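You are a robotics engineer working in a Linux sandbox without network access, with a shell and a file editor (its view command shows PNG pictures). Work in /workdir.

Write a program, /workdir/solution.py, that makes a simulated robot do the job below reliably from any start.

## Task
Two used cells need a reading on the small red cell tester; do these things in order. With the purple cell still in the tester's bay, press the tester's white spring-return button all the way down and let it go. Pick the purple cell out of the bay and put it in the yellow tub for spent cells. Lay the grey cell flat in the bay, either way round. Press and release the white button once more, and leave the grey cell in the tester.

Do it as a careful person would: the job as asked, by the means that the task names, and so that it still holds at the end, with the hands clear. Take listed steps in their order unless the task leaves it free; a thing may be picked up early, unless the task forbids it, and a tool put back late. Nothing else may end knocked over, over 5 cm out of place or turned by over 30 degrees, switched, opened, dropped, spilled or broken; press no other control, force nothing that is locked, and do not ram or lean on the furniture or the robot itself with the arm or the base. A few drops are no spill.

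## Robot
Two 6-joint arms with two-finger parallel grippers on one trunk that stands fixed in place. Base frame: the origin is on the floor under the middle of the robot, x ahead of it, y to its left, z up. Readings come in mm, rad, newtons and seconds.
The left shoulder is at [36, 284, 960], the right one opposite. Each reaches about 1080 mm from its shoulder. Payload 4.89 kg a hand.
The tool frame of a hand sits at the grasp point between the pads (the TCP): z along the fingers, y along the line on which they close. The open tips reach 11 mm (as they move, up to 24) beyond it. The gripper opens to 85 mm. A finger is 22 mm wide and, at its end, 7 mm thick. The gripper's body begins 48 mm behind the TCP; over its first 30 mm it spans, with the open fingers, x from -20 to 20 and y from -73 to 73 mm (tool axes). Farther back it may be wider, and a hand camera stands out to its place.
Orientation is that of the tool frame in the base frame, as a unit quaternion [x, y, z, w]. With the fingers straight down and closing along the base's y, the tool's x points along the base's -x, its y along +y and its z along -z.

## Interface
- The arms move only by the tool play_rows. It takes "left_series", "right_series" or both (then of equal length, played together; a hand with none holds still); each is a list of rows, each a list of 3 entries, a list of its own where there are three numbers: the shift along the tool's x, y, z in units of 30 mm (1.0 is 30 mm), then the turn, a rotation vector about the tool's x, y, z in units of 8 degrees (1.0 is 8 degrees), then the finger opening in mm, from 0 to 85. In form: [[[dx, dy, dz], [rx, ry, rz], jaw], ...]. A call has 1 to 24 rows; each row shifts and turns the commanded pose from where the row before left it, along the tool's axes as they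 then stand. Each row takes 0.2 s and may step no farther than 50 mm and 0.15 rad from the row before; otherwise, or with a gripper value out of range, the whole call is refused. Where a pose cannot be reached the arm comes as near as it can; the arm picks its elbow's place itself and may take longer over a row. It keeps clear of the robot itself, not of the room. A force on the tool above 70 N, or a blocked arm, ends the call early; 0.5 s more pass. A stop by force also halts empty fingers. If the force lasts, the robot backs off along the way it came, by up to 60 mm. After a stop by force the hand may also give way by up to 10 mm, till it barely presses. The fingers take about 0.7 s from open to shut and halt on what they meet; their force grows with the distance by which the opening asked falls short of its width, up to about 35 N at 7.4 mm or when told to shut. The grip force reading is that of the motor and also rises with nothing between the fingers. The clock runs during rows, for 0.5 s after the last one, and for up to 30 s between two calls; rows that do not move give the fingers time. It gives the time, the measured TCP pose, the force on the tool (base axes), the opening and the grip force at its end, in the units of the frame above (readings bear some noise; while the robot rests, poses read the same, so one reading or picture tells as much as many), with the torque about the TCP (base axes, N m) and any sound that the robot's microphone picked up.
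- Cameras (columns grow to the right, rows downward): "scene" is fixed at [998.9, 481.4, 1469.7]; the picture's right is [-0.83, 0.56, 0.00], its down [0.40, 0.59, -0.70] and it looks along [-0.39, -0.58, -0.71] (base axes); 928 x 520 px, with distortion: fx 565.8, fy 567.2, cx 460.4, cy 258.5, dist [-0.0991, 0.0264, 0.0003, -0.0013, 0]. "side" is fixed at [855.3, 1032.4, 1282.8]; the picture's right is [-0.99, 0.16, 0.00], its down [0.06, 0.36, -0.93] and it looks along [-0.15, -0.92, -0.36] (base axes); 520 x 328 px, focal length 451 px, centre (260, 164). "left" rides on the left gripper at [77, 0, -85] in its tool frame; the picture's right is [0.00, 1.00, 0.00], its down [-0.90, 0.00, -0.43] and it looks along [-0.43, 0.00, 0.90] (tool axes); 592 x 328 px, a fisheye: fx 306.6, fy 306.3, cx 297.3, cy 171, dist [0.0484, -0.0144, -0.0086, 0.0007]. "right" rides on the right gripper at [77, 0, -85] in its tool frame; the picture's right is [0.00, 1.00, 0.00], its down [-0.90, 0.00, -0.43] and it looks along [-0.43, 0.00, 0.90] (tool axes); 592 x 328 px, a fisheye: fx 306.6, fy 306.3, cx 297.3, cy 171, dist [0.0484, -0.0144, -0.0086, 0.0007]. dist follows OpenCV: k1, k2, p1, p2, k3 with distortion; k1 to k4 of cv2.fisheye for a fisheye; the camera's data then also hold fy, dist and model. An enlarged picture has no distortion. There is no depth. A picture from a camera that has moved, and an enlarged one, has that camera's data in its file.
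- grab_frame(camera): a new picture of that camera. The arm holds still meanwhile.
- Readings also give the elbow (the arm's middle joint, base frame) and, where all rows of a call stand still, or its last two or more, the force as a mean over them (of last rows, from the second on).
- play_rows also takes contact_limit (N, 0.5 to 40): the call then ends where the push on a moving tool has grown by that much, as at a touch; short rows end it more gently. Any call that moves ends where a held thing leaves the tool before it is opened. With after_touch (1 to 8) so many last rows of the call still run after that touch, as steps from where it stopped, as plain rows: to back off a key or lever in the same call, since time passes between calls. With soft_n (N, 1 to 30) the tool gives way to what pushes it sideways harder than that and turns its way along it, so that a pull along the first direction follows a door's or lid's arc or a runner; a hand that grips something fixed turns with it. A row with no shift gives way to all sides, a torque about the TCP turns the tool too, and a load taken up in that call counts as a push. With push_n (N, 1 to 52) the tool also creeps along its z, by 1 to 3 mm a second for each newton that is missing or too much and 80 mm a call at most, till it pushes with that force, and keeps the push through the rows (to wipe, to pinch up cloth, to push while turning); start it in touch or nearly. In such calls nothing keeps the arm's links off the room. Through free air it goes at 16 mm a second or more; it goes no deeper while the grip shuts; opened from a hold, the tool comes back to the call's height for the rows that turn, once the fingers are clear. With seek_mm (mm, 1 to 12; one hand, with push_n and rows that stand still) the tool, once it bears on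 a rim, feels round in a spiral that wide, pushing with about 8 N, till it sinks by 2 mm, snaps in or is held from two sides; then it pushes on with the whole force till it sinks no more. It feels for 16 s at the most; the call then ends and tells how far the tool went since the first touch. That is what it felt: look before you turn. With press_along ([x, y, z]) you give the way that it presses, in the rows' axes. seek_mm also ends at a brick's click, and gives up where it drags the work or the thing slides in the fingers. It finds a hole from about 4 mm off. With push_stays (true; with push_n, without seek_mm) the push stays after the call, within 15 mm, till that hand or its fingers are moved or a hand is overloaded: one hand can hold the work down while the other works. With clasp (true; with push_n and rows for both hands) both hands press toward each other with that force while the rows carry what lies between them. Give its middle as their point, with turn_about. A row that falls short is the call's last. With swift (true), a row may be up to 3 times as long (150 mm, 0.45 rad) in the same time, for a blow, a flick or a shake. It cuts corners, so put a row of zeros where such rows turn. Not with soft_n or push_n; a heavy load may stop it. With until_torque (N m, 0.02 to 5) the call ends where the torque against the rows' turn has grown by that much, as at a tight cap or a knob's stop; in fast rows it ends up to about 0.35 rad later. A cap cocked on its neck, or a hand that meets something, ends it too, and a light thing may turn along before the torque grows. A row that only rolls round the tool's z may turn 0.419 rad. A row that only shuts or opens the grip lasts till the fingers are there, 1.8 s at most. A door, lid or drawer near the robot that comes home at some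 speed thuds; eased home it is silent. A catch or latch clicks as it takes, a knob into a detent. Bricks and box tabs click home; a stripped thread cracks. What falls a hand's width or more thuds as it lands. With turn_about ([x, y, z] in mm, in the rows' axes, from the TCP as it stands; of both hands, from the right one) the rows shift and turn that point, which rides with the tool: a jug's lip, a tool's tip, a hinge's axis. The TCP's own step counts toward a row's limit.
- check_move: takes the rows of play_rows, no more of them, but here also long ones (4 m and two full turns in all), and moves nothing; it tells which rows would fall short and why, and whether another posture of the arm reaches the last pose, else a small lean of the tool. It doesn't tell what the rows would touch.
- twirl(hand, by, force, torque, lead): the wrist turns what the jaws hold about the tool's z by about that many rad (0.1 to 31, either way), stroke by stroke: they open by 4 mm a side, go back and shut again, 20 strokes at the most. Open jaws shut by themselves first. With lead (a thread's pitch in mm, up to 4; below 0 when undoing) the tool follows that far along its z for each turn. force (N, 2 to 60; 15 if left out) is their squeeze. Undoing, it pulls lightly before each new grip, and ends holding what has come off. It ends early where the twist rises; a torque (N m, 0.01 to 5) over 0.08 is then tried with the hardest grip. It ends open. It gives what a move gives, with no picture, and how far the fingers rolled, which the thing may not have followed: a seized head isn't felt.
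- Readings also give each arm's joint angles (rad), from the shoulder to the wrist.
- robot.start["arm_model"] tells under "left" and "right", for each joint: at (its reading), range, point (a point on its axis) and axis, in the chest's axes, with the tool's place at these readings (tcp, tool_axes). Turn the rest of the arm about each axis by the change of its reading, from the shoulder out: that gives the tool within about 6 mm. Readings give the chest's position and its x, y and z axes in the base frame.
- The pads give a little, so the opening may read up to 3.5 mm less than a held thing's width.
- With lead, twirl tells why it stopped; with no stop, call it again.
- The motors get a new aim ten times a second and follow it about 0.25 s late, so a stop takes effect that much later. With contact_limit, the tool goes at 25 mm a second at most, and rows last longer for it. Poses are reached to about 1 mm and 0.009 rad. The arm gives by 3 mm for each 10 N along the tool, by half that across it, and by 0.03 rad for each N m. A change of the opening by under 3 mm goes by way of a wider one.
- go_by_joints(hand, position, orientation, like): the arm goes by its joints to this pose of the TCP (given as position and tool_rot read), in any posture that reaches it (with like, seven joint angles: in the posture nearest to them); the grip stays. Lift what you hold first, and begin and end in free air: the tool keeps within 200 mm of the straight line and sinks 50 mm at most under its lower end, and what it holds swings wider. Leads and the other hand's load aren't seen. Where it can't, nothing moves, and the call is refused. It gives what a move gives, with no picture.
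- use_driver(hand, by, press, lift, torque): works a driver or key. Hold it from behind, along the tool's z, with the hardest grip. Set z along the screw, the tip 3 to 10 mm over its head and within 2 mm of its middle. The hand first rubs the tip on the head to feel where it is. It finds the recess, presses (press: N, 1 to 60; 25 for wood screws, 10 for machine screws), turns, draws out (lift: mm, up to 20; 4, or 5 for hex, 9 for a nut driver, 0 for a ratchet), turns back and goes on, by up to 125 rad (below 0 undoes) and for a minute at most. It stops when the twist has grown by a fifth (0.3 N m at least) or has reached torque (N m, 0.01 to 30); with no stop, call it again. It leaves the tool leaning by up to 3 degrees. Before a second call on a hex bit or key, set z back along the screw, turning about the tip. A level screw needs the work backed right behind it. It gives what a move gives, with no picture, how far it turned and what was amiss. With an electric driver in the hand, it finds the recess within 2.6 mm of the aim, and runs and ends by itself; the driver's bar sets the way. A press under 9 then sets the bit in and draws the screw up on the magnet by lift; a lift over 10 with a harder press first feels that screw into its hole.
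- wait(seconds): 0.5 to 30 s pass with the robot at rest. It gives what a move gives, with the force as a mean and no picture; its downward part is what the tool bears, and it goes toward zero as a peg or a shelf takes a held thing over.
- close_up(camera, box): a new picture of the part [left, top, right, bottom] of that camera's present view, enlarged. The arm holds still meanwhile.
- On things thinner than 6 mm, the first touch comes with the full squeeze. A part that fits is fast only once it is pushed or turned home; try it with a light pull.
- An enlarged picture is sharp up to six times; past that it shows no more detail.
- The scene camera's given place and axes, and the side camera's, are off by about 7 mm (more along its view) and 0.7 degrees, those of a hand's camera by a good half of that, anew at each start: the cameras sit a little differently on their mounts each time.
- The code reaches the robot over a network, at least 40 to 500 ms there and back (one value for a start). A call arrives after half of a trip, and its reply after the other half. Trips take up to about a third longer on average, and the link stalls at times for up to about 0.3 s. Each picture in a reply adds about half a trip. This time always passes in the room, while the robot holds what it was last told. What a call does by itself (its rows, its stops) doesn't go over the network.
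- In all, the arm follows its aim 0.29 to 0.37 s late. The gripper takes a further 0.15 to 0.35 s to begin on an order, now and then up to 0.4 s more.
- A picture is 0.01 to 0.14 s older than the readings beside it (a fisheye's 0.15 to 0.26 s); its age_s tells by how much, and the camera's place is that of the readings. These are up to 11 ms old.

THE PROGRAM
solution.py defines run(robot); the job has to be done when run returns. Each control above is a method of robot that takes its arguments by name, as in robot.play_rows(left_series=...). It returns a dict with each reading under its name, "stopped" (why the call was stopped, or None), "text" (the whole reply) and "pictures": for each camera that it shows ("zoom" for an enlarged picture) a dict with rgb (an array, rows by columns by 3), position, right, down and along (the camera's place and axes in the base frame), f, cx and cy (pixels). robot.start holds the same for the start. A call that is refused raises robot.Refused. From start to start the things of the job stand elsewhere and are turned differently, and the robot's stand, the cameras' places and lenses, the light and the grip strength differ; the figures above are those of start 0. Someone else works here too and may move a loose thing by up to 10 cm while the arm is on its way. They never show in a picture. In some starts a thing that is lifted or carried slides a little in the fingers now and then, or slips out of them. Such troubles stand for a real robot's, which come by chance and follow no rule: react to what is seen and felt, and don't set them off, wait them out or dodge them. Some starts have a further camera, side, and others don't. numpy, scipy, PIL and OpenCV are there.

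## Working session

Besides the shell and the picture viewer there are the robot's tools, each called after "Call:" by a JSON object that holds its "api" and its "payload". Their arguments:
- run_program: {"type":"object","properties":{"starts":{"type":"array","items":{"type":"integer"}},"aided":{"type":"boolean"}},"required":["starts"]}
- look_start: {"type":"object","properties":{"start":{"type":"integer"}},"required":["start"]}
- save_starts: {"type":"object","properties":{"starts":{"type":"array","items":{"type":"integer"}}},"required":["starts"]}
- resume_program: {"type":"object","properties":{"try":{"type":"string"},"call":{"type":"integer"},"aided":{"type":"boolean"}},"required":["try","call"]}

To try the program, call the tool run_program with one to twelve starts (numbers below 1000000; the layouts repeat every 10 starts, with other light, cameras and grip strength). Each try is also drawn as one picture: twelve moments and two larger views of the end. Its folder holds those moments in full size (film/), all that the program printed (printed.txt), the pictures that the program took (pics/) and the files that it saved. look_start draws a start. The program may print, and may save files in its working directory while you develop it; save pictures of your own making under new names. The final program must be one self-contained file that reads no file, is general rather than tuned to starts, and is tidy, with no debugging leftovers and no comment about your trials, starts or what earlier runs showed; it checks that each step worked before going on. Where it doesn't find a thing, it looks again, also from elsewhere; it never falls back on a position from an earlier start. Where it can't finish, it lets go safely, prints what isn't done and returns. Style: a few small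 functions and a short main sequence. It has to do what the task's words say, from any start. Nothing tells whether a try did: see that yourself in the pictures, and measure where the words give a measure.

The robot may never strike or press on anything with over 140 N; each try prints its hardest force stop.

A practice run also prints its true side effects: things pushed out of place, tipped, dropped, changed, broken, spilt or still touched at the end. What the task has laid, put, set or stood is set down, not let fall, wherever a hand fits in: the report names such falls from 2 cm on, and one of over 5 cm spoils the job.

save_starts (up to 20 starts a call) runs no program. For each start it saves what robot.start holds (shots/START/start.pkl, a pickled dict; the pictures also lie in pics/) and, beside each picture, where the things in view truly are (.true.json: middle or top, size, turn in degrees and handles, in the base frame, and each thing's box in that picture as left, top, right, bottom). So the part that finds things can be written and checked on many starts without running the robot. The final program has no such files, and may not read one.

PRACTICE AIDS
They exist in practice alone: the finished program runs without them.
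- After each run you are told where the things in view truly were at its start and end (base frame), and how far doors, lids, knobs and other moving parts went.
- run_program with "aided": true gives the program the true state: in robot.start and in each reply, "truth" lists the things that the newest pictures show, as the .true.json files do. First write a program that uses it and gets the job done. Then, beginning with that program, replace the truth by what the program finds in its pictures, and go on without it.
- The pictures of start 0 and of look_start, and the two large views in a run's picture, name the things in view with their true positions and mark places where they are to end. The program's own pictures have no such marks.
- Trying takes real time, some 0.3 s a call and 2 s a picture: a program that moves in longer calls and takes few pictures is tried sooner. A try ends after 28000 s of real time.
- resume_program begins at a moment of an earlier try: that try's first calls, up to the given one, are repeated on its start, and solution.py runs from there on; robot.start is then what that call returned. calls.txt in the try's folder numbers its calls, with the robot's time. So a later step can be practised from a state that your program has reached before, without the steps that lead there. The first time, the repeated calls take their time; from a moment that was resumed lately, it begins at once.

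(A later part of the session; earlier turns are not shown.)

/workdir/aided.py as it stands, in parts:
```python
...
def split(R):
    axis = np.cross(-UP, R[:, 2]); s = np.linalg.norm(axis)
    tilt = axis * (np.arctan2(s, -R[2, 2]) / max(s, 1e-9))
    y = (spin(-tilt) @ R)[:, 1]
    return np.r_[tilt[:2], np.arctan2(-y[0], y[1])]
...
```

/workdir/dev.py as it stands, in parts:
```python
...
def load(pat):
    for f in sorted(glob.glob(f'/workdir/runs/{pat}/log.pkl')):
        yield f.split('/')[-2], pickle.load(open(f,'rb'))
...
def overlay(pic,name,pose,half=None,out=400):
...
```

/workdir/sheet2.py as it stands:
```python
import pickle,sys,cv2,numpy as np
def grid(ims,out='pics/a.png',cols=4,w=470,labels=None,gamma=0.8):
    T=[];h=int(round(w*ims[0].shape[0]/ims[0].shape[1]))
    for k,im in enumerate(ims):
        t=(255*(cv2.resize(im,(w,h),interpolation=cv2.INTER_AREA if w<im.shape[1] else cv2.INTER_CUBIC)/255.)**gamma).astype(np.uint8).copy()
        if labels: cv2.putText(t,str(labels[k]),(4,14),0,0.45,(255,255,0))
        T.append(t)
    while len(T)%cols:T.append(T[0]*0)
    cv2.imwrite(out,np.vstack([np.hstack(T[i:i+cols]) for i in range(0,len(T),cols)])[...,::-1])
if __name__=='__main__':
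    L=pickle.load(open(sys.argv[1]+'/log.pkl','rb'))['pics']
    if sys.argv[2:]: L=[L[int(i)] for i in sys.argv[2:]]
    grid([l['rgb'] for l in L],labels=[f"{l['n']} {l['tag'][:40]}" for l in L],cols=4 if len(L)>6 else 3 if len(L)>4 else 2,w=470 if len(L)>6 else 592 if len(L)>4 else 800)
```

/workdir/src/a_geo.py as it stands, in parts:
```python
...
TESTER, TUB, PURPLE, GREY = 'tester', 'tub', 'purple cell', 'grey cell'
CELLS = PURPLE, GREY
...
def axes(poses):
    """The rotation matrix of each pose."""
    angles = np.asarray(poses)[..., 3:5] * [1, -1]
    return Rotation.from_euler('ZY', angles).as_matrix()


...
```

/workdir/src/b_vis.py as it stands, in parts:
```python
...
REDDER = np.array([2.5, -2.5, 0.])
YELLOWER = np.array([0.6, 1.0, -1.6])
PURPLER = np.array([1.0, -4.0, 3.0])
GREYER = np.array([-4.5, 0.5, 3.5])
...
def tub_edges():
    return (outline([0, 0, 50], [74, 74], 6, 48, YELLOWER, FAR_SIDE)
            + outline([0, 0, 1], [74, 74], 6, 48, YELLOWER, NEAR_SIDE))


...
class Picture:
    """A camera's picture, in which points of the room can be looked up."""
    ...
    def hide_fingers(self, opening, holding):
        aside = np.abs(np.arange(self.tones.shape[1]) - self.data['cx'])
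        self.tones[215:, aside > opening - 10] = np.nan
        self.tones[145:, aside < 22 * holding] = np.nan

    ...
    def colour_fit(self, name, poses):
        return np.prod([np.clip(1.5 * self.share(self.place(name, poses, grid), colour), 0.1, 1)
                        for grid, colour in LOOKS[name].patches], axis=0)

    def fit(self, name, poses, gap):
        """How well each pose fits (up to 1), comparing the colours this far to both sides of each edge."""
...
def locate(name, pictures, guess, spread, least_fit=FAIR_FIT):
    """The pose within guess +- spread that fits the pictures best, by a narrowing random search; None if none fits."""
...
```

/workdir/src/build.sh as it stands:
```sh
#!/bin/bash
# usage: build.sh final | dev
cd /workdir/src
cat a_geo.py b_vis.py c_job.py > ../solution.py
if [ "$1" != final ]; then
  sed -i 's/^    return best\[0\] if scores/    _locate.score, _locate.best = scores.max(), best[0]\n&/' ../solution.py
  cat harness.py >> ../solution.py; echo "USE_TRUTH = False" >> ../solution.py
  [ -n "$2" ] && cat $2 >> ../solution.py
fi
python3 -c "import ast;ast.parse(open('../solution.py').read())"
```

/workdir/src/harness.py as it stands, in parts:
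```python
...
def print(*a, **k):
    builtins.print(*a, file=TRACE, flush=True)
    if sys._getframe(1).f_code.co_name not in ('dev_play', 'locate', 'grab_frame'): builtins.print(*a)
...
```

Call:
{"api": "run_program", "payload": {"starts": [50,53], "aided": true}}

```text
start 50: the program ran to its end; ended at 371 s after 122 calls; force stops 0; side effects: none; picture: runs/015_start50/film.png
truly, at the start (base frame, mm): cell tester test button middle [863.0, -67.0, 773.0], slid to -0.0 (shut 0.0, open 2.0); used purple alkaline cell middle [912.0, -50.0, 776.0], turned -90.0 degrees; spent cell tub top [784.0, 186.0, 752.0], turned 108.0 degrees; used grey alkaline cell middle [832.0, -333.0, 757.0], turned 126.0 degrees; cell tester bay top [912.0, -50.0, 762.0], turned -90.0 degrees; spent cell tub middle [784.0, 186.0, 775.0], turned 108.0 degrees; spent alkaline cell middle [793.0, 189.0, 759.0], turned 108.0 degrees; spent alkaline cell middle [808.0, 194.0, 759.0], turned 108.0 degrees
truly, at the end (base frame, mm): cell tester test button middle [860.0, -67.0, 773.0], slid to -0.0 (shut 0.0, open 2.0); used purple alkaline cell middle [776.0, 182.0, 767.0], turned -161.0 degrees; spent cell tub top [784.0, 186.0, 752.0], turned 108.0 degrees; used grey alkaline cell middle [909.0, -50.0, 769.0], turned 180.0 degrees; cell tester bay top [909.0, -50.0, 762.0], turned -90.0 degrees; spent cell tub middle [784.0, 186.0, 775.0], turned 108.0 degrees; spent alkaline cell middle [793.0, 189.0, 759.0], turned 108.0 degrees; spent alkaline cell middle [808.0, 194.0, 759.0], turned 108.0 degrees
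truly, parts that move: cell tester test button slides from 0 (shut) to 2 (open) mm: -0 at the start, -0 to 2.3 on the way, -0 at the end; speed knob turns from 0 (shut) to 270 (open) degrees: 0 at the start, 0 to 0 on the way, 0 at the end; fan rig shaft turns from 0 (shut) to 360 (open) degrees: 0 at the start, 0 to 0 on the way, 0 at the end; fan rig switch slides from 0 (shut) to 8 (open) mm: 0 at the start, 0 to 0 on the way, 0 at the end; contact leaf slides from 0 (shut) to 3 (open) mm: -0 at the start, -0 to 1.8 on the way, 0.9 at the end; remote right key slides from 0 (shut) to 0 (open) mm: -0 at the start, -0 to -0 on the way, -0 at the end; parts scale tare button slides from 0 (shut) to 2 (open) mm: -0 at the start, -0 to -0 on the way, -0 at the end; top pedestal drawer slides from 0 (shut) to 455 (open) mm: 0 at the start, 0 to 0 on the way, 0 at the end
Done.

start 53: the program ran to its end; ended at 324 s after 120 calls; force stops 0; side effects: none; picture: runs/015_start53/film.png
truly, at the start (base frame, mm): cell tester test button middle [913.0, -17.0, 773.0], slid to -0.0 (shut 0.0, open 2.0); used purple alkaline cell middle [962.0, 0.0, 776.0], turned -90.0 degrees; spent cell tub top [805.0, 203.0, 752.0], turned -103.0 degrees; used grey alkaline cell middle [829.0, -83.0, 757.0], turned -21.0 degrees; cell tester bay top [962.0, 0.0, 762.0], turned -90.0 degrees; spent alkaline cell middle [781.0, 208.0, 759.0], turned -103.0 degrees; spent cell tub middle [805.0, 203.0, 775.0], turned -103.0 degrees; spent alkaline cell middle [796.0, 205.0, 759.0], turned -103.0 degrees
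truly, at the end (base frame, mm): cell tester test button middle [910.0, -17.0, 773.0], slid to -0.0 (shut 0.0, open 2.0); used purple alkaline cell middle [810.0, 202.0, 768.0], turned -14.0 degrees; spent cell tub top [805.0, 203.0, 752.0], turned -103.0 degrees; used grey alkaline cell middle [960.0, 0.0, 769.0], turned 0.0 degrees; cell tester bay top [959.0, 0.0, 762.0], turned -90.0 degrees; spent alkaline cell middle [781.0, 208.0, 759.0], turned -103.0 degrees; spent cell tub middle [805.0, 203.0, 775.0], turned -103.0 degrees; spent alkaline cell middle [796.0, 205.0, 759.0], turned -103.0 degrees
truly, parts that move: cell tester test button slides from 0 (shut) to 2 (open) mm: -0 at the start, -0 to 2.3 on the way, -0 at the end; speed knob turns from 0 (shut) to 270 (open) degrees: 0 at the start, 0 to 0 on the way, 0 at the end; fan rig switch slides from 0 (shut) to 8 (open) mm: 0 at the start, 0 to 0 on the way, 0 at the end; dimmer knob turns from 0 (shut) to 270 (open) degrees: 0 at the start, 0 to 0 on the way, 0 at the end; contact leaf slides from 0 (shut) to 3 (open) mm: -0 at the start, -0 to 1.9 on the way, 0.9 at the end; fan rig shaft turns from 0 (shut) to 360 (open) degrees: 0 at the start, 0 to 0 on the way, 0 at the end; remote right key slides from 0 (shut) to 0 (open) mm: -0 at the start, -0 to -0 on the way, -0 at the end; remote three key slides from 0 (shut) to 0 (open) mm: -0 at the start, -0 to -0 on the way, -0 at the end
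Done.
```

```bash
cd /workdir; cut -c1-170 runs/015_start50/trace.txt | grep -v "^ *[0-9.]* [lr] *\(find\|calib\)" | head -130
```

```text
    locate tester [0] __init__ [911.5 -54.3 750.0 -0 0] truth [912.0 -50.0 750.0 0 0] 0.77
    locate tub [0] __init__ [787.1 179.3 750.0 -72 0] truth [784.0 186.0 750.0 108 0] 0.74
    locate purple cell [0] __init__ [916.7 -54.5 782.9 -94 -5] truth [912.0 -50.0 776.0 -90 0] 0.71
    locate grey cell [0] __init__ [844.4 -333.6 782.6 121 10] truth [832.0 -333.0 757.0 126 0] 0.83
  13.9 l park<take_hand<take_reading        [ 543.3  138.  1008.6] F [-0.   0.  -0.1] w 85.3  
    locate tester [1] find<take_hand<take_reading [915.8 -51.2 750.0 0 0] truth [912.0 -50.0 750.0 0 0] 0.60
    locate tester [1] calibrate<find<take_hand<take_reading [914.8 -48.4 744.4 0 0] truth [912.0 -50.0 750.0 0 0] 0.69
    locate tester [2] calibrate<find<take_hand<take_reading [913.9 -51.0 743.5 -0 0] truth [912.0 -50.0 750.0 0 0] 0.74
    locate tester [3] calibrate<find<take_hand<take_reading [914.3 -48.4 745.4 0 0] truth [912.0 -50.0 750.0 0 0] 0.74
    locate tester [4] find<offset_in_bay<take_reading [912.2 -50.6 751.4 -0 0] truth [912.0 -50.0 750.0 0 0] 0.69
    locate tester [4, 5, 6] find<offset_in_bay<take_reading [912.2 -50.1 751.4 -0 0] truth [912.0 -50.0 750.0 0 0] 0.71
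    locate purple cell [4, 5, 6] offset_in_bay<take_reading [912.2 -49.8 776.9 -91 -0] truth [912.0 -50.0 776.0 -90 0] 0.57
  62.3 r over<hover<poke<take_reading       [863.6 -66.7 821.1] F [ 0.1 -0.2  0.1] w 0.0  
  64.2 r hover<poke<take_reading            [862.3 -67.  813.9] F [-0.  -0.1 -0.1] w 0.0  
    locate tester [7] confirm<poke<take_reading [912.8 -50.2 750.0 -0 0] truth [912.0 -50.0 750.0 0 0] 0.77
  67.6 r poke<take_reading                  [863.7 -66.5 788. ] F [0.1 0.2 0.1] w 0.0  
  71.8 r feel<poke<take_reading             [864.  -67.4 774.2] F [-0.9  1.   1.9] w 0.0 stopped in row 17  click
  74.4 r over<rise                          [863.2 -67.7 819.8] F [-0.2 -0.   0.2] w 0.0  
    locate tester [8] find<take_hand<bin_purple [915.8 -51.1 749.9 0 0] truth [912.0 -50.0 750.0 0 0] 0.60
    locate tester [8] calibrate<find<take_hand<bin_purple [914.9 -48.8 744.7 -0 0] truth [912.0 -50.0 750.0 0 0] 0.69
    locate tester [9] calibrate<find<take_hand<bin_purple [913.8 -51.2 743.5 -0 0] truth [912.0 -50.0 750.0 0 0] 0.72
    locate tester [10] calibrate<find<take_hand<bin_purple [914.1 -48.4 745.4 -0 0] truth [912.0 -50.0 750.0 0 0] 0.74
    locate tub [11] find<purple_is_in_tub<bin_purple [781.7 186.1 749.9 -163 0] truth [784.0 186.0 750.0 108 0] 0.44
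    locate tub [11, 12, 13] find<purple_is_in_tub<bin_purple [783.4 185.7 749.9 -162 0] truth [784.0 186.0 750.0 108 0] 0.46
    plum 11 [0.]
    plum 12 [0.]
    plum 13 [0.]
    locate purple cell [14] find<pick<bin_purple [912.6 -50.3 776.4 -92 -1] truth [912.0 -50.0 776.0 -90 0] 0.54
    locate purple cell [14, 15, 16] find<pick<bin_purple [912.4 -49.8 775.5 -91 -0] truth [912.0 -50.0 776.0 -90 0] 0.58
 144.0 r over<hover<pick<bin_purple         [912.3 -52.8 818.9] F [ 0.1  0.2 -0.2] w 23.7  
 146.0 r hover<pick<bin_purple              [911.8 -52.6 804.3] F [ 0.  -0.1 -0.2] w 23.7  
    locate purple cell [17] confirm<pick<bin_purple [912.1 -50.6 776.9 -90 -0] truth [912.0 -50.0 776.0 -90 0] 0.47
 149.0 r pick<bin_purple                    [912.2 -52.7 785.2] F [ 0.  -0.  -0.3] w 23.7  
 152.4 r feel<pick<bin_purple               [912.9 -52.7 768.6] F [ 0.2 -0.  -0.1] w 23.7  
 154.6 r grip<pick<bin_purple               [912.8 -52.7 768.7] F [-0.1  0.  -0. ] w 13.9  
 157.4 r over<rise<pick<bin_purple          [913.5 -52.7 818.7] F [-0.2 -0.3 -0. ] w 13.9  
 161.3 r over<hover<put_in_tub<bin_purple   [782.4 185.5 822.2] F [-0.1 -0.  -0.1] w 13.9  
 163.1 r hover<put_in_tub<bin_purple        [783.1 186.6 820.2] F [ 0.   0.1 -0.5] w 13.9  
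      truth: purple cell [787.0 188.0 826.0 -161 10] pic 18
    locate tub [18] confirm<put_in_tub<bin_purple [784.9 186.6 748.4 -162 0] truth [784.0 186.0 750.0 108 0] 0.56
 168.8 r feel<put_in_tub<bin_purple         [786.1 185.  771. ] F [ 0.1 -0.4  0.6] w 13.9 stopped in row 19  
 170.8 r grip<put_in_tub<bin_purple         [784.9 185.4 770.7] F [0.3 0.2 0.4] w 22.1  
 173.5 r over<rise<put_in_tub<bin_purple    [784.8 184.8 819.2] F [-0.   0.1 -0.1] w 22.1  
      truth: purple cell [776.0 182.0 767.0 -161 21] pic 19
    locate tub [19] find<purple_is_in_tub<bin_purple [783.6 186.5 749.9 108 0] truth [784.0 186.0 750.0 108 0] 0.47
    locate tub [19, 20, 21] find<purple_is_in_tub<bin_purple [783.5 185.7 749.9 108 0] truth [784.0 186.0 750.0 108 0] 0.48
    plum 19 [0.107]
    plum 20 [0.102]
    plum 21 [0.112]
    locate tester [22] find<offset_in_bay<grey_lies_flat<load_grey [912.5 -50.4 749.9 -1 0] truth [912.0 -50.0 750.0 0 0] 0.70
    locate tester [22, 23, 24] find<offset_in_bay<grey_lies_flat<load_grey [912.6 -50.2 749.9 -0 0] truth [912.0 -50.0 750.0 0 0] 0.73
    locate grey cell [22, 23, 24] offset_in_bay<grey_lies_flat<load_grey None truth [832.0 -333.0 757.0 126 0] 0.01
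    locate grey cell [25] find<pick<load_grey [832.0 -338.5 768.5 122 -8] truth [832.0 -333.0 757.0 126 0] 0.62
    locate grey cell [25, 26, 27] find<pick<load_grey [832.0 -333.4 757.9 125 -0] truth [832.0 -333.0 757.0 126 0] 0.63
 237.3 r over<hover<pick<load_grey          [ 837.1 -340.9  820.2] F [ 0.1  0.1 -0. ] w 23.6  
 239.7 r hover<pick<load_grey               [ 839.  -342.3  788.9] F [ 0.   0.1 -0.2] w 23.6  
    locate grey cell [28] confirm<pick<load_grey [832.7 -333.7 757.3 126 -0] truth [832.0 -333.0 757.0 126 0] 0.71
 242.6 r pick<load_grey                     [ 837.8 -342.   768.9] F [ 0.3 -0.1 -0. ] w 23.6  
 246.1 r feel<pick<load_grey                [ 836.2 -340.7  753.8] F [-0.1  0.1  0. ] w 23.6  
 248.4 r grip<pick<load_grey                [ 836.3 -340.6  754. ] F [ 0.  -0.1  0.3] w 14.0  
 251.5 r over<rise<pick<load_grey           [ 836.3 -341.   818.6] F [-0.4 -0.  -0.1] w 14.0  
 255.5 r over<hover<lay_in_bay<load_grey    [928.5 -50.3 820.3] F [ 0.3  0.4 -0.1] w 14.0  
 257.7 r hover<lay_in_bay<load_grey         [928.3 -49.6 794.4] F [ 0.1  0.2 -0.3] w 14.0  
      truth: grey cell [919.0 -50.0 795.0 180 16] pic 29
    locate tester [29] confirm<lay_in_bay<load_grey [914.3 -49.3 748.8 0 0] truth [912.0 -50.0 750.0 0 0] 0.82
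 262.8 r feel<lay_in_bay<load_grey          [929.  -50.  776.8] F [-0.4  0.   1.2] w 14.0 stopped in row 16  
 265.3 r nudge<slide_home<lay_in_bay<load_grey [929.4 -50.1 776.7] F [-1.3  1.1  5.8] w 14.0  
 267.7 r nudge<slide_home<lay_in_bay<load_grey [929.3 -50.4 776.6] F [-1.7  0.7  8.6] w 14.0  
 270.2 r nudge<slide_home<lay_in_bay<load_grey [929.7 -50.2 776.6] F [-5.7 -0.8 12.3] w 14.0  
 272.6 r nudge<slide_home<lay_in_bay<load_grey [928.3 -49.9 776.1] F [-1.8 -0.4 11.6] w 14.0  
 275.3 r nudge<slide_home<lay_in_bay<load_grey [926.5 -50.1 775.6] F [ 0.3  0.6 11.8] w 14.0  
 277.8 r nudge<slide_home<lay_in_bay<load_grey [925.1 -50.2 775.2] F [ 1.9  0.4 12.8] w 14.0  
 280.2 r nudge<slide_home<lay_in_bay<load_grey [923.6 -50.  775. ] F [ 2.  -0.7 11. ] w 14.0  
 282.7 r nudge<slide_home<lay_in_bay<load_grey [922.8 -50.1 774.8] F [ 5.   1.2 10.1] w 14.0  
 285.2 r nudge<slide_home<lay_in_bay<load_grey [918.7 -50.3 769. ] F [ 2.4 -0.2  2.5] w 14.0  
 287.3 r grip<lay_in_bay<load_grey          [918.5 -50.  768.4] F [0.2 0.2 1.1] w 24.1  
 290.2 r over<rise<lay_in_bay<load_grey     [918.2 -50.1 820.5] F [-0.  -0.2  0.2] w 24.1  
 292.4 r over<hover<poke<load_grey          [921.3 -50.2 819.5] F [-0.4 -0.1 -0.1] w 0.2  
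 294.2 r hover<poke<load_grey               [923.6 -50.5 810.3] F [-0. -0. -0.] w 0.2  
      truth: grey cell [909.0 -50.0 772.0 180 6] pic 30
      truth: tester [909.0 -50.0 750.0 0 0] pic 30
    locate tester [30] confirm<poke<load_grey [910.5 -50.0 748.9 -0 0] truth [909.0 -50.0 750.0 0 0] 0.81
 297.7 r poke<load_grey                     [923.5 -49.7 784.5] F [-0.2  0.  -0.2] w 0.2  
 302.0 r feel<poke<load_grey                [922.5 -50.  775.4] F [ 0.5 -0.3 11.3] w 0.2 stopped in row 18  
 304.7 r over<rise<load_grey                [923.2 -50.1 819.4] F [-0.1 -0.1  0. ] w 0.2  
      truth: grey cell [909.0 -50.0 769.0 180 0] pic 31
    locate tester [31] find<offset_in_bay<grey_lies_flat<load_grey [909.1 -50.1 749.9 -1 0] truth [909.0 -50.0 750.0 0 0] 0.69
    locate tester [31, 32, 33] find<offset_in_bay<grey_lies_flat<load_grey [909.5 -50.1 749.9 -0 0] truth [909.0 -50.0 750.0 0 0] 0.72
    locate grey cell [31, 32, 33] offset_in_bay<grey_lies_flat<load_grey [909.5 -50.2 770.2 180 -0] truth [909.0 -50.0 769.0 180 0] 0.79
    locate tester [34] find<offset_in_bay<take_reading [909.4 -49.8 749.9 -0 0] truth [909.0 -50.0 750.0 0 0] 0.69
    locate tester [34, 35, 36] find<offset_in_bay<take_reading [909.4 -49.9 749.9 -0 0] truth [909.0 -50.0 750.0 0 0] 0.72
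    locate grey cell [34, 35, 36] offset_in_bay<take_reading [909.3 -50.1 770.1 180 -0] truth [909.0 -50.0 769.0 180 0] 0.77
 354.4 r over<hover<poke<take_reading       [861.2 -66.9 819.4] F [ 0.  -0.2  0.1] w 0.0  
 356.2 r hover<poke<take_reading            [860.  -67.5 812.3] F [-0.1  0.1 -0.2] w 0.0  
    locate tester [37] confirm<poke<take_reading [910.2 -50.2 748.9 -0 0] truth [909.0 -50.0 750.0 0 0] 0.78
 359.7 r poke<take_reading                  [860.3 -66.1 786.4] F [ 0.2  0.1 -0.2] w 0.0  
 363.7 r feel<poke<take_reading             [859.9 -66.  774.3] F [ 0.3 -0.7  1.9] w 0.0 stopped in row 15  click
 366.4 r over<rise                          [859.7 -66.6 819.5] F [-0.2 -0.1 -0. ] w 0.0  
 371.0 r park                               [ 655.7 -343.5 1083.8] F [-0.4 -0.4  0. ] w 85.4  
Done.
```

View /workdir/runs/015_start50/film.png

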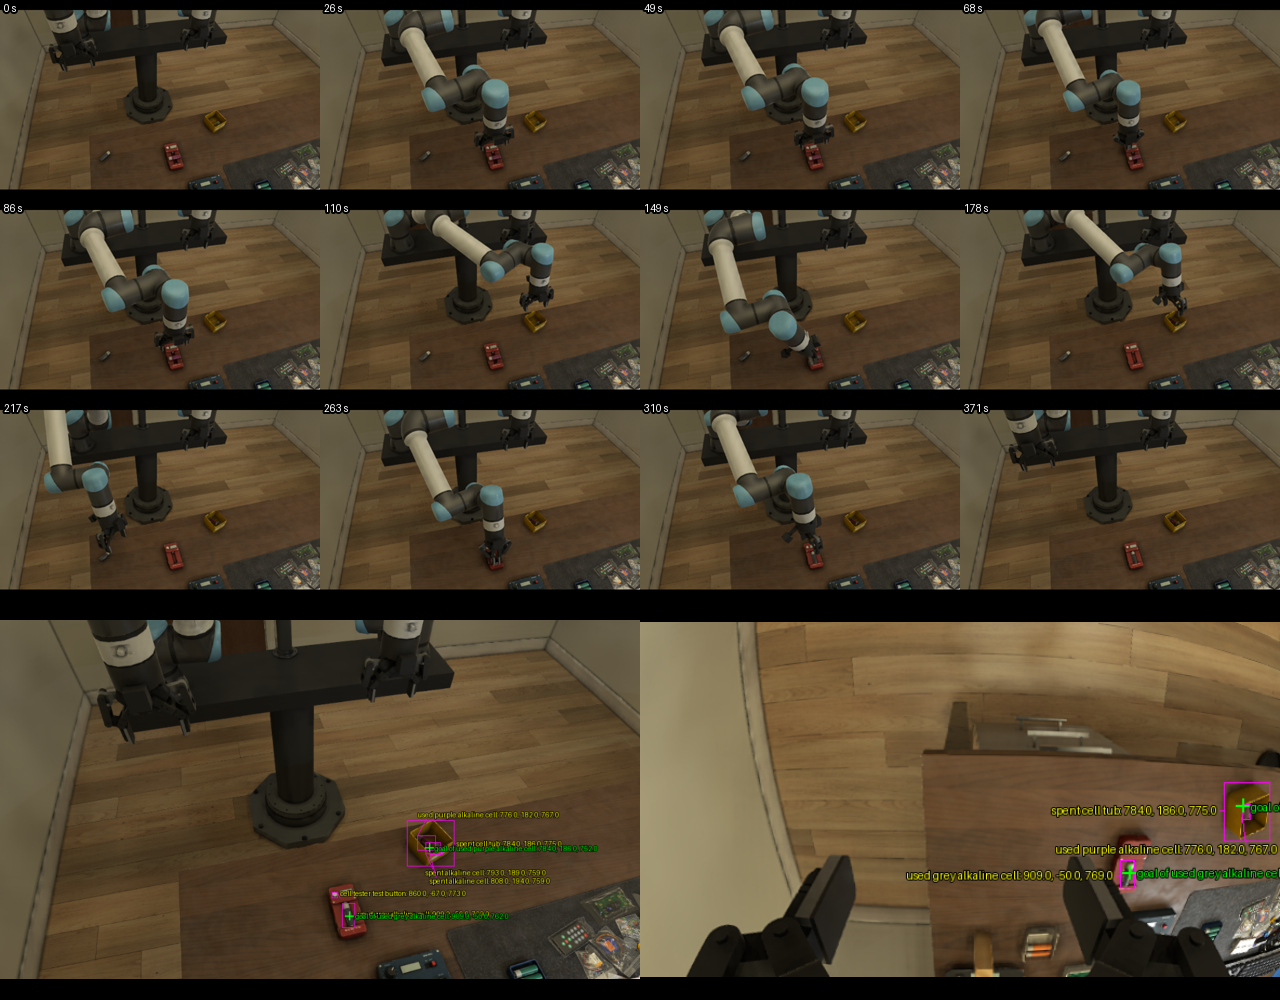

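```bash
cd /workdir; cat > calls.py <<'E'
from dev import *
from sheet2 import grid
def pics_of(L,c):
    out=[]
    for n,(pos,fr) in zip(c['pics'],c['cams']):
        d=L['pics'][n];p=Picture(d,pos.copy(),fr)
        if d['camera']!='scene': h=d['hands'][d['camera']];p.hide_fingers(h['opening'],h['holding'])
        out.append(p)
    return out
def showcalls(items,cols=6,w=300,half=None,pose='best'):
    ims=[];lab=[]
    for r,L,c in items:
        for n,p in zip(c['pics'],pics_of(L,c)):
            ims.append(overlay(p,c['name'],c[pose],out=w,half=half));lab.append(f"{r[9:]}:{n} {c['score']:.2f} {p.fit(c['name'],c[pose][None],0.8)[0]:.2f} {p.colour_fit(c['name'],c[pose][None])[0]:.2f}")
    grid(ims,cols=cols,w=w,labels=lab)
E
python3 - <<'E'
from calls import *
I=[(r,L,[c for c in L['calls'] if c['name']==TUB and len(c['pics'])==3][0]) for r,L in load('015*')]
showcalls(I,cols=3,w=480)
E
```

```text
(no output)
```

View /workdir/pics/a.png

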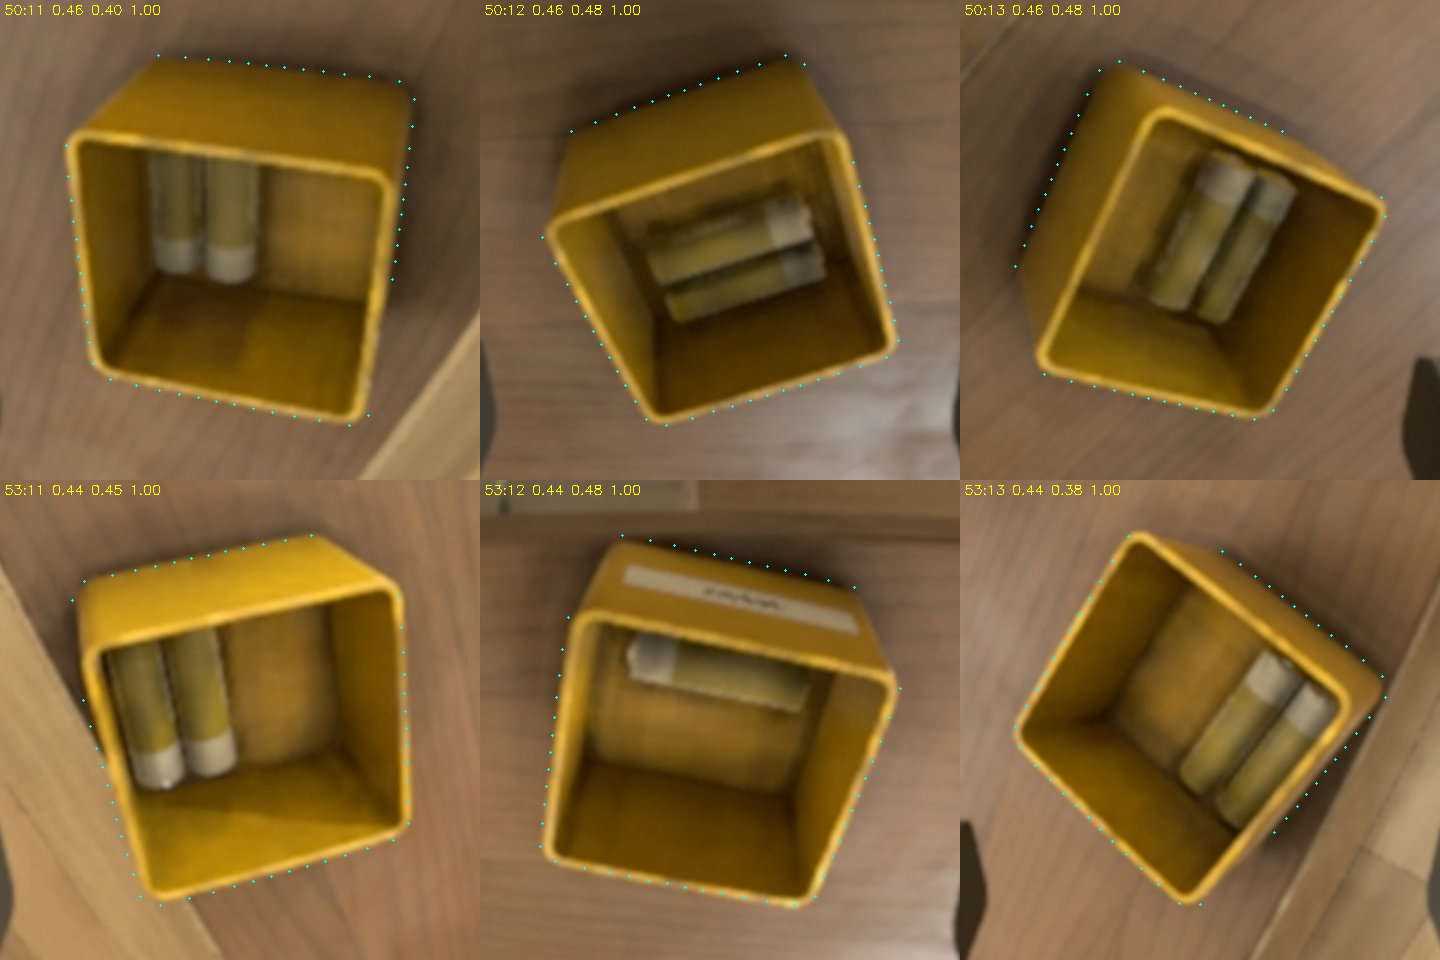

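```bash
cd /workdir; cat > redo.py <<'E'
# statistics of logged locate calls; with 'redo' they are computed anew with the present source
from calls import *
from multiprocessing import Pool
def kind(c):
    t=c['tag'].split('<')[0]
    return t+str(len(c['pics']))
def one(f):
    L=pickle.load(open(f,'rb'));out=[]
    for c in L['calls']:
        if ONLY and c['name'] not in ONLY: continue
        if KINDS and kind(c) not in KINDS: continue
        if 'redo' in sys.argv:
            locate(c['name'],pics_of(L,c),c['guess'],c['spread']);c['best'],c['score']=locate.best,locate.score
        t,b=c['truth'],c['best'];err=np.full(5,np.nan)
        inside=t is not None and np.all(np.abs(t[:2]-c['guess'][:2])<=np.array(c['spread'][:2])+2)
        if t is not None:
            per=np.pi/2 if c['name']==TUB else 2*np.pi
            err=np.r_[b[:3]-t[:3],np.degrees((b[3]-t[3]+per/2)%per-per/2),np.degrees(b[4])]
            if c['name'] in CELLS: err[:3]=err[:3]@axes(np.r_[t[:4],0])
        d=L['pics'][c['pics'][0]];H='H' if d['camera']!='scene' and d['hands'][d['camera']]['holding'] else ''
        out.append(dict(run=f.split('/')[-2],pics=c['pics'],name=c['name'],kind=kind(c)+H+('' if inside else '-absent'),err=err,score=c['score']))
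    return out
ONLY=[n for n in (TESTER,TUB,PURPLE,GREY) if n.split()[0] in sys.argv]
KINDS=[a for a in sys.argv[2:] if a[-1].isdigit()]
if __name__=='__main__':
    files=sorted(sum([glob.glob(f'/workdir/runs/{p}/log.pkl') for p in sys.argv[1].split(',')],[]))
    R=sum(Pool(2).map(one,files,1),[]);pickle.dump(R,open('redo.pkl','wb'))
    for key in sorted({(r['name'],r['kind']) for r in R}):
        Q=[r for r in R if (r['name'],r['kind'])==key];E=np.array([r['err'] for r in Q]);S=np.array([r['score'] for r in Q])
        if 'absent' in key[1]: print(f'{key[0][:6]:6s} {key[1]:22s} n={len(Q):3d} score max {S.max():.2f}');continue
        print(f'{key[0][:6]:6s} {key[1]:15s} n={len(Q):3d} {S.min():.2f} {np.median(S):.2f} mean',E.mean(0).round(1),'max',np.abs(E).max(0).round(1))
E
export OMP_NUM_THREADS=1
for s in "[74, 74]=>[72, 72]" "[74, 74]=>[71, 71]" "[74, 74]=>[72, 72];[0.6, 1.0, -1.6]=>[1., 2., -3.]" "[74, 74]=>[72, 72];[0.6, 1.0, -1.6]=>[1.5, 1.5, -2.5]"; do echo "$s"; SUB="$s" python3 redo.py '015*' redo tub; done
```

```text
[74, 74]=>[72, 72]
tub    __init__1       n=  2 0.76 0.77 mean [ 4.6 -2.3  0.   0.6  0. ] max [6.1 6.4 0.  0.9 0. ]
tub    confirm1H       n=  2 0.60 0.62 mean [ 0.4  0.3 -1.5 -0.1  0. ] max [0.4 1.3 1.6 0.9 0. ]
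tub    find1           n=  4 0.56 0.63 mean [-1.2 -0.1 -0.   0.5  0. ] max [1.4 2.4 0.1 1.1 0. ]
tub    find3           n=  4 0.57 0.58 mean [-2.3 -0.3 -0.   0.3  0. ] max [2.4 1.2 0.1 0.7 0. ]
[74, 74]=>[71, 71]
tub    __init__1       n=  2 0.75 0.76 mean [ 4.6 -2.2  0.   0.9  0. ] max [6.  6.4 0.  1.5 0. ]
tub    confirm1H       n=  2 0.61 0.63 mean [-0.4  1.2 -0.8  0.4  0. ] max [1.  1.2 1.  0.7 0. ]
tub    find1           n=  4 0.63 0.70 mean [-1.  -0.  -0.   0.8  0. ] max [1.4 2.4 0.1 1.4 0. ]
tub    find3           n=  4 0.58 0.60 mean [-2.3 -0.3 -0.   0.4  0. ] max [2.3 1.3 0.1 0.5 0. ]
[74, 74]=>[72, 72];[0.6, 1.0, -1.6]=>[1., 2., -3.]
tub    __init__1       n=  2 0.92 0.94 mean [ 4.2 -2.5  0.   0.1  0. ] max [5.2 6.2 0.  0.2 0. ]
tub    confirm1H       n=  2 0.84 0.86 mean [ 0.2  0.2 -1.4  0.   0. ] max [0.2 1.1 1.4 0.8 0. ]
tub    find1           n=  4 0.78 0.86 mean [-1.1 -0.  -0.   0.6  0. ] max [1.3 2.  0.1 1.4 0. ]
tub    find3           n=  4 0.78 0.80 mean [-2.1 -0.3 -0.   0.4  0. ] max [2.2 1.  0.1 0.6 0. ]
[74, 74]=>[72, 72];[0.6, 1.0, -1.6]=>[1.5, 1.5, -2.5]
tub    __init__1       n=  2 0.91 0.91 mean [ 4.4 -2.   0.   0.9  0. ] max [5.7 6.1 0.  1.4 0. ]
tub    confirm1H       n=  2 0.81 0.82 mean [ 0.1  1.4 -1.5  0.6  0. ] max [0.4 1.5 1.6 1.  0. ]
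tub    find1           n=  4 0.74 0.81 mean [-1.1  0.1 -0.   0.6  0. ] max [1.3 2.  0.1 1.3 0. ]
tub    find3           n=  4 0.76 0.77 mean [-2.1 -0.2 -0.   0.5  0. ] max [2.1 0.9 0.1 0.6 0. ]
```

```bash
cd /workdir; sed -i 's/YELLOWER = np.array(\[0.6, 1.0, -1.6\])/YELLOWER = np.array([1.0, 2.0, -3.0])/; s/outline(\[0, 0, 50\], \[74, 74\]/outline([0, 0, 50], [73, 73]/; s/outline(\[0, 0, 1\], \[74, 74\]/outline([0, 0, 1], [71, 71]/' src/b_vis.py
export OMP_NUM_THREADS=1; python3 redo.py '015*' redo tub
for s in "" "[1.0, -4.0, 3.0]=>[1., -6., 5.]" "[1.0, -4.0, 3.0]=>[1., -5., 5.]" "[1.0, -4.0, 3.0]=>[0., -5., 6.]" "[1.0, -4.0, 3.0]=>[1., -6., 5.];[0., 1.0, 1.0]=>[0., 1.5, 1.5]"; do echo "$s"; SUB="$s" python3 redo.py '015*' redo purple confirm1 find3 offset_in_bay3; done
```

```text
tub    __init__1       n=  2 0.92 0.93 mean [ 5.  -2.9  0.   0.2  0. ] max [6.2 6.3 0.  0.5 0. ]
tub    confirm1H       n=  2 0.79 0.81 mean [-0.3  0.5 -1.5 -0.4  0. ] max [0.5 1.4 1.6 1.5 0. ]
tub    find1           n=  4 0.77 0.82 mean [-1.2 -0.1 -0.   0.6  0. ] max [1.7 2.6 0.1 1.6 0. ]
tub    find3           n=  4 0.67 0.75 mean [-1.7 -0.6 -0.   0.2  0. ] max [2.6 1.4 0.1 0.6 0. ]

purple confirm1        n=  2 0.42 0.45 mean [ 1.5  0.2 -0.5 -0.1 -0.5] max [2.5 0.3 1.9 0.1 0.7]
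purple find3           n=  2 0.56 0.57 mean [-0.1  0.  -0.4  0.2 -0.5] max [0.2 0.4 0.5 1.2 0.7]
purple offset_in_bay3  n=  2 0.55 0.56 mean [-0.4 -0.4  1.6 -0.2 -0.5] max [0.6 1.1 2.3 0.6 0.5]
[1.0, -4.0, 3.0]=>[1., -6., 5.]
purple confirm1        n=  2 0.55 0.58 mean [ 1.3  0.3 -0.7 -0.2 -0.5] max [2.5 0.3 1.8 0.3 0.7]
purple find3           n=  2 0.69 0.70 mean [-0.1 -0.1 -0.4 -0.  -0.3] max [0.2 0.4 0.4 0.7 0.5]
purple offset_in_bay3  n=  2 0.68 0.69 mean [-0.4 -0.5  1.7 -0.  -0.7] max [0.6 1.1 2.5 0.4 0.8]
[1.0, -4.0, 3.0]=>[1., -5., 5.]
purple confirm1        n=  2 0.61 0.65 mean [ 0.3  0.  -0.2  0.1 -0.5] max [0.6 0.  0.7 0.2 0.7]
purple find3           n=  2 0.73 0.74 mean [-0.2 -0.  -0.4 -0.2  0.2] max [0.4 0.1 0.5 0.5 0.3]
purple offset_in_bay3  n=  2 0.73 0.74 mean [-0.5 -0.7  1.7 -0.2 -0.3] max [0.7 1.2 2.6 0.5 0.3]
[1.0, -4.0, 3.0]=>[0., -5., 6.]
purple confirm1        n=  2 0.63 0.67 mean [ 0.1 -0.1  0.2  0.5 -0.5] max [0.4 0.1 0.6 0.9 0.7]
purple find3           n=  2 0.74 0.76 mean [-0.3  0.  -0.5 -0.1 -0.1] max [0.4 0.  0.6 0.4 0.5]
purple offset_in_bay3  n=  2 0.75 0.76 mean [-0.6 -0.7  1.7 -0.2 -0.4] max [0.7 1.2 2.6 0.7 0.5]
[1.0, -4.0, 3.0]=>[1., -6., 5.];[0., 1.0, 1.0]=>[0., 1.5, 1.5]
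purple confirm1        n=  2 0.61 0.63 mean [ 1.   0.2 -1.  -0.  -0.5] max [2.5 0.2 1.8 0.1 0.7]
purple find3           n=  2 0.74 0.75 mean [-0.1 -0.  -0.4  0.2 -0.5] max [0.3 0.4 0.4 0.7 0.5]
purple offset_in_bay3  n=  2 0.73 0.73 mean [-0.4 -0.6  1.7  0.2 -0.9] max [0.7 1.3 2.5 0.6 1.2]
```

```bash
cd /workdir; sed -i 's/PURPLER = np.array(\[1.0, -4.0, 3.0\])/PURPLER = np.array([0.5, -5.0, 5.5])/' src/b_vis.py; src/build.sh dev
```

```text
(no output)
```

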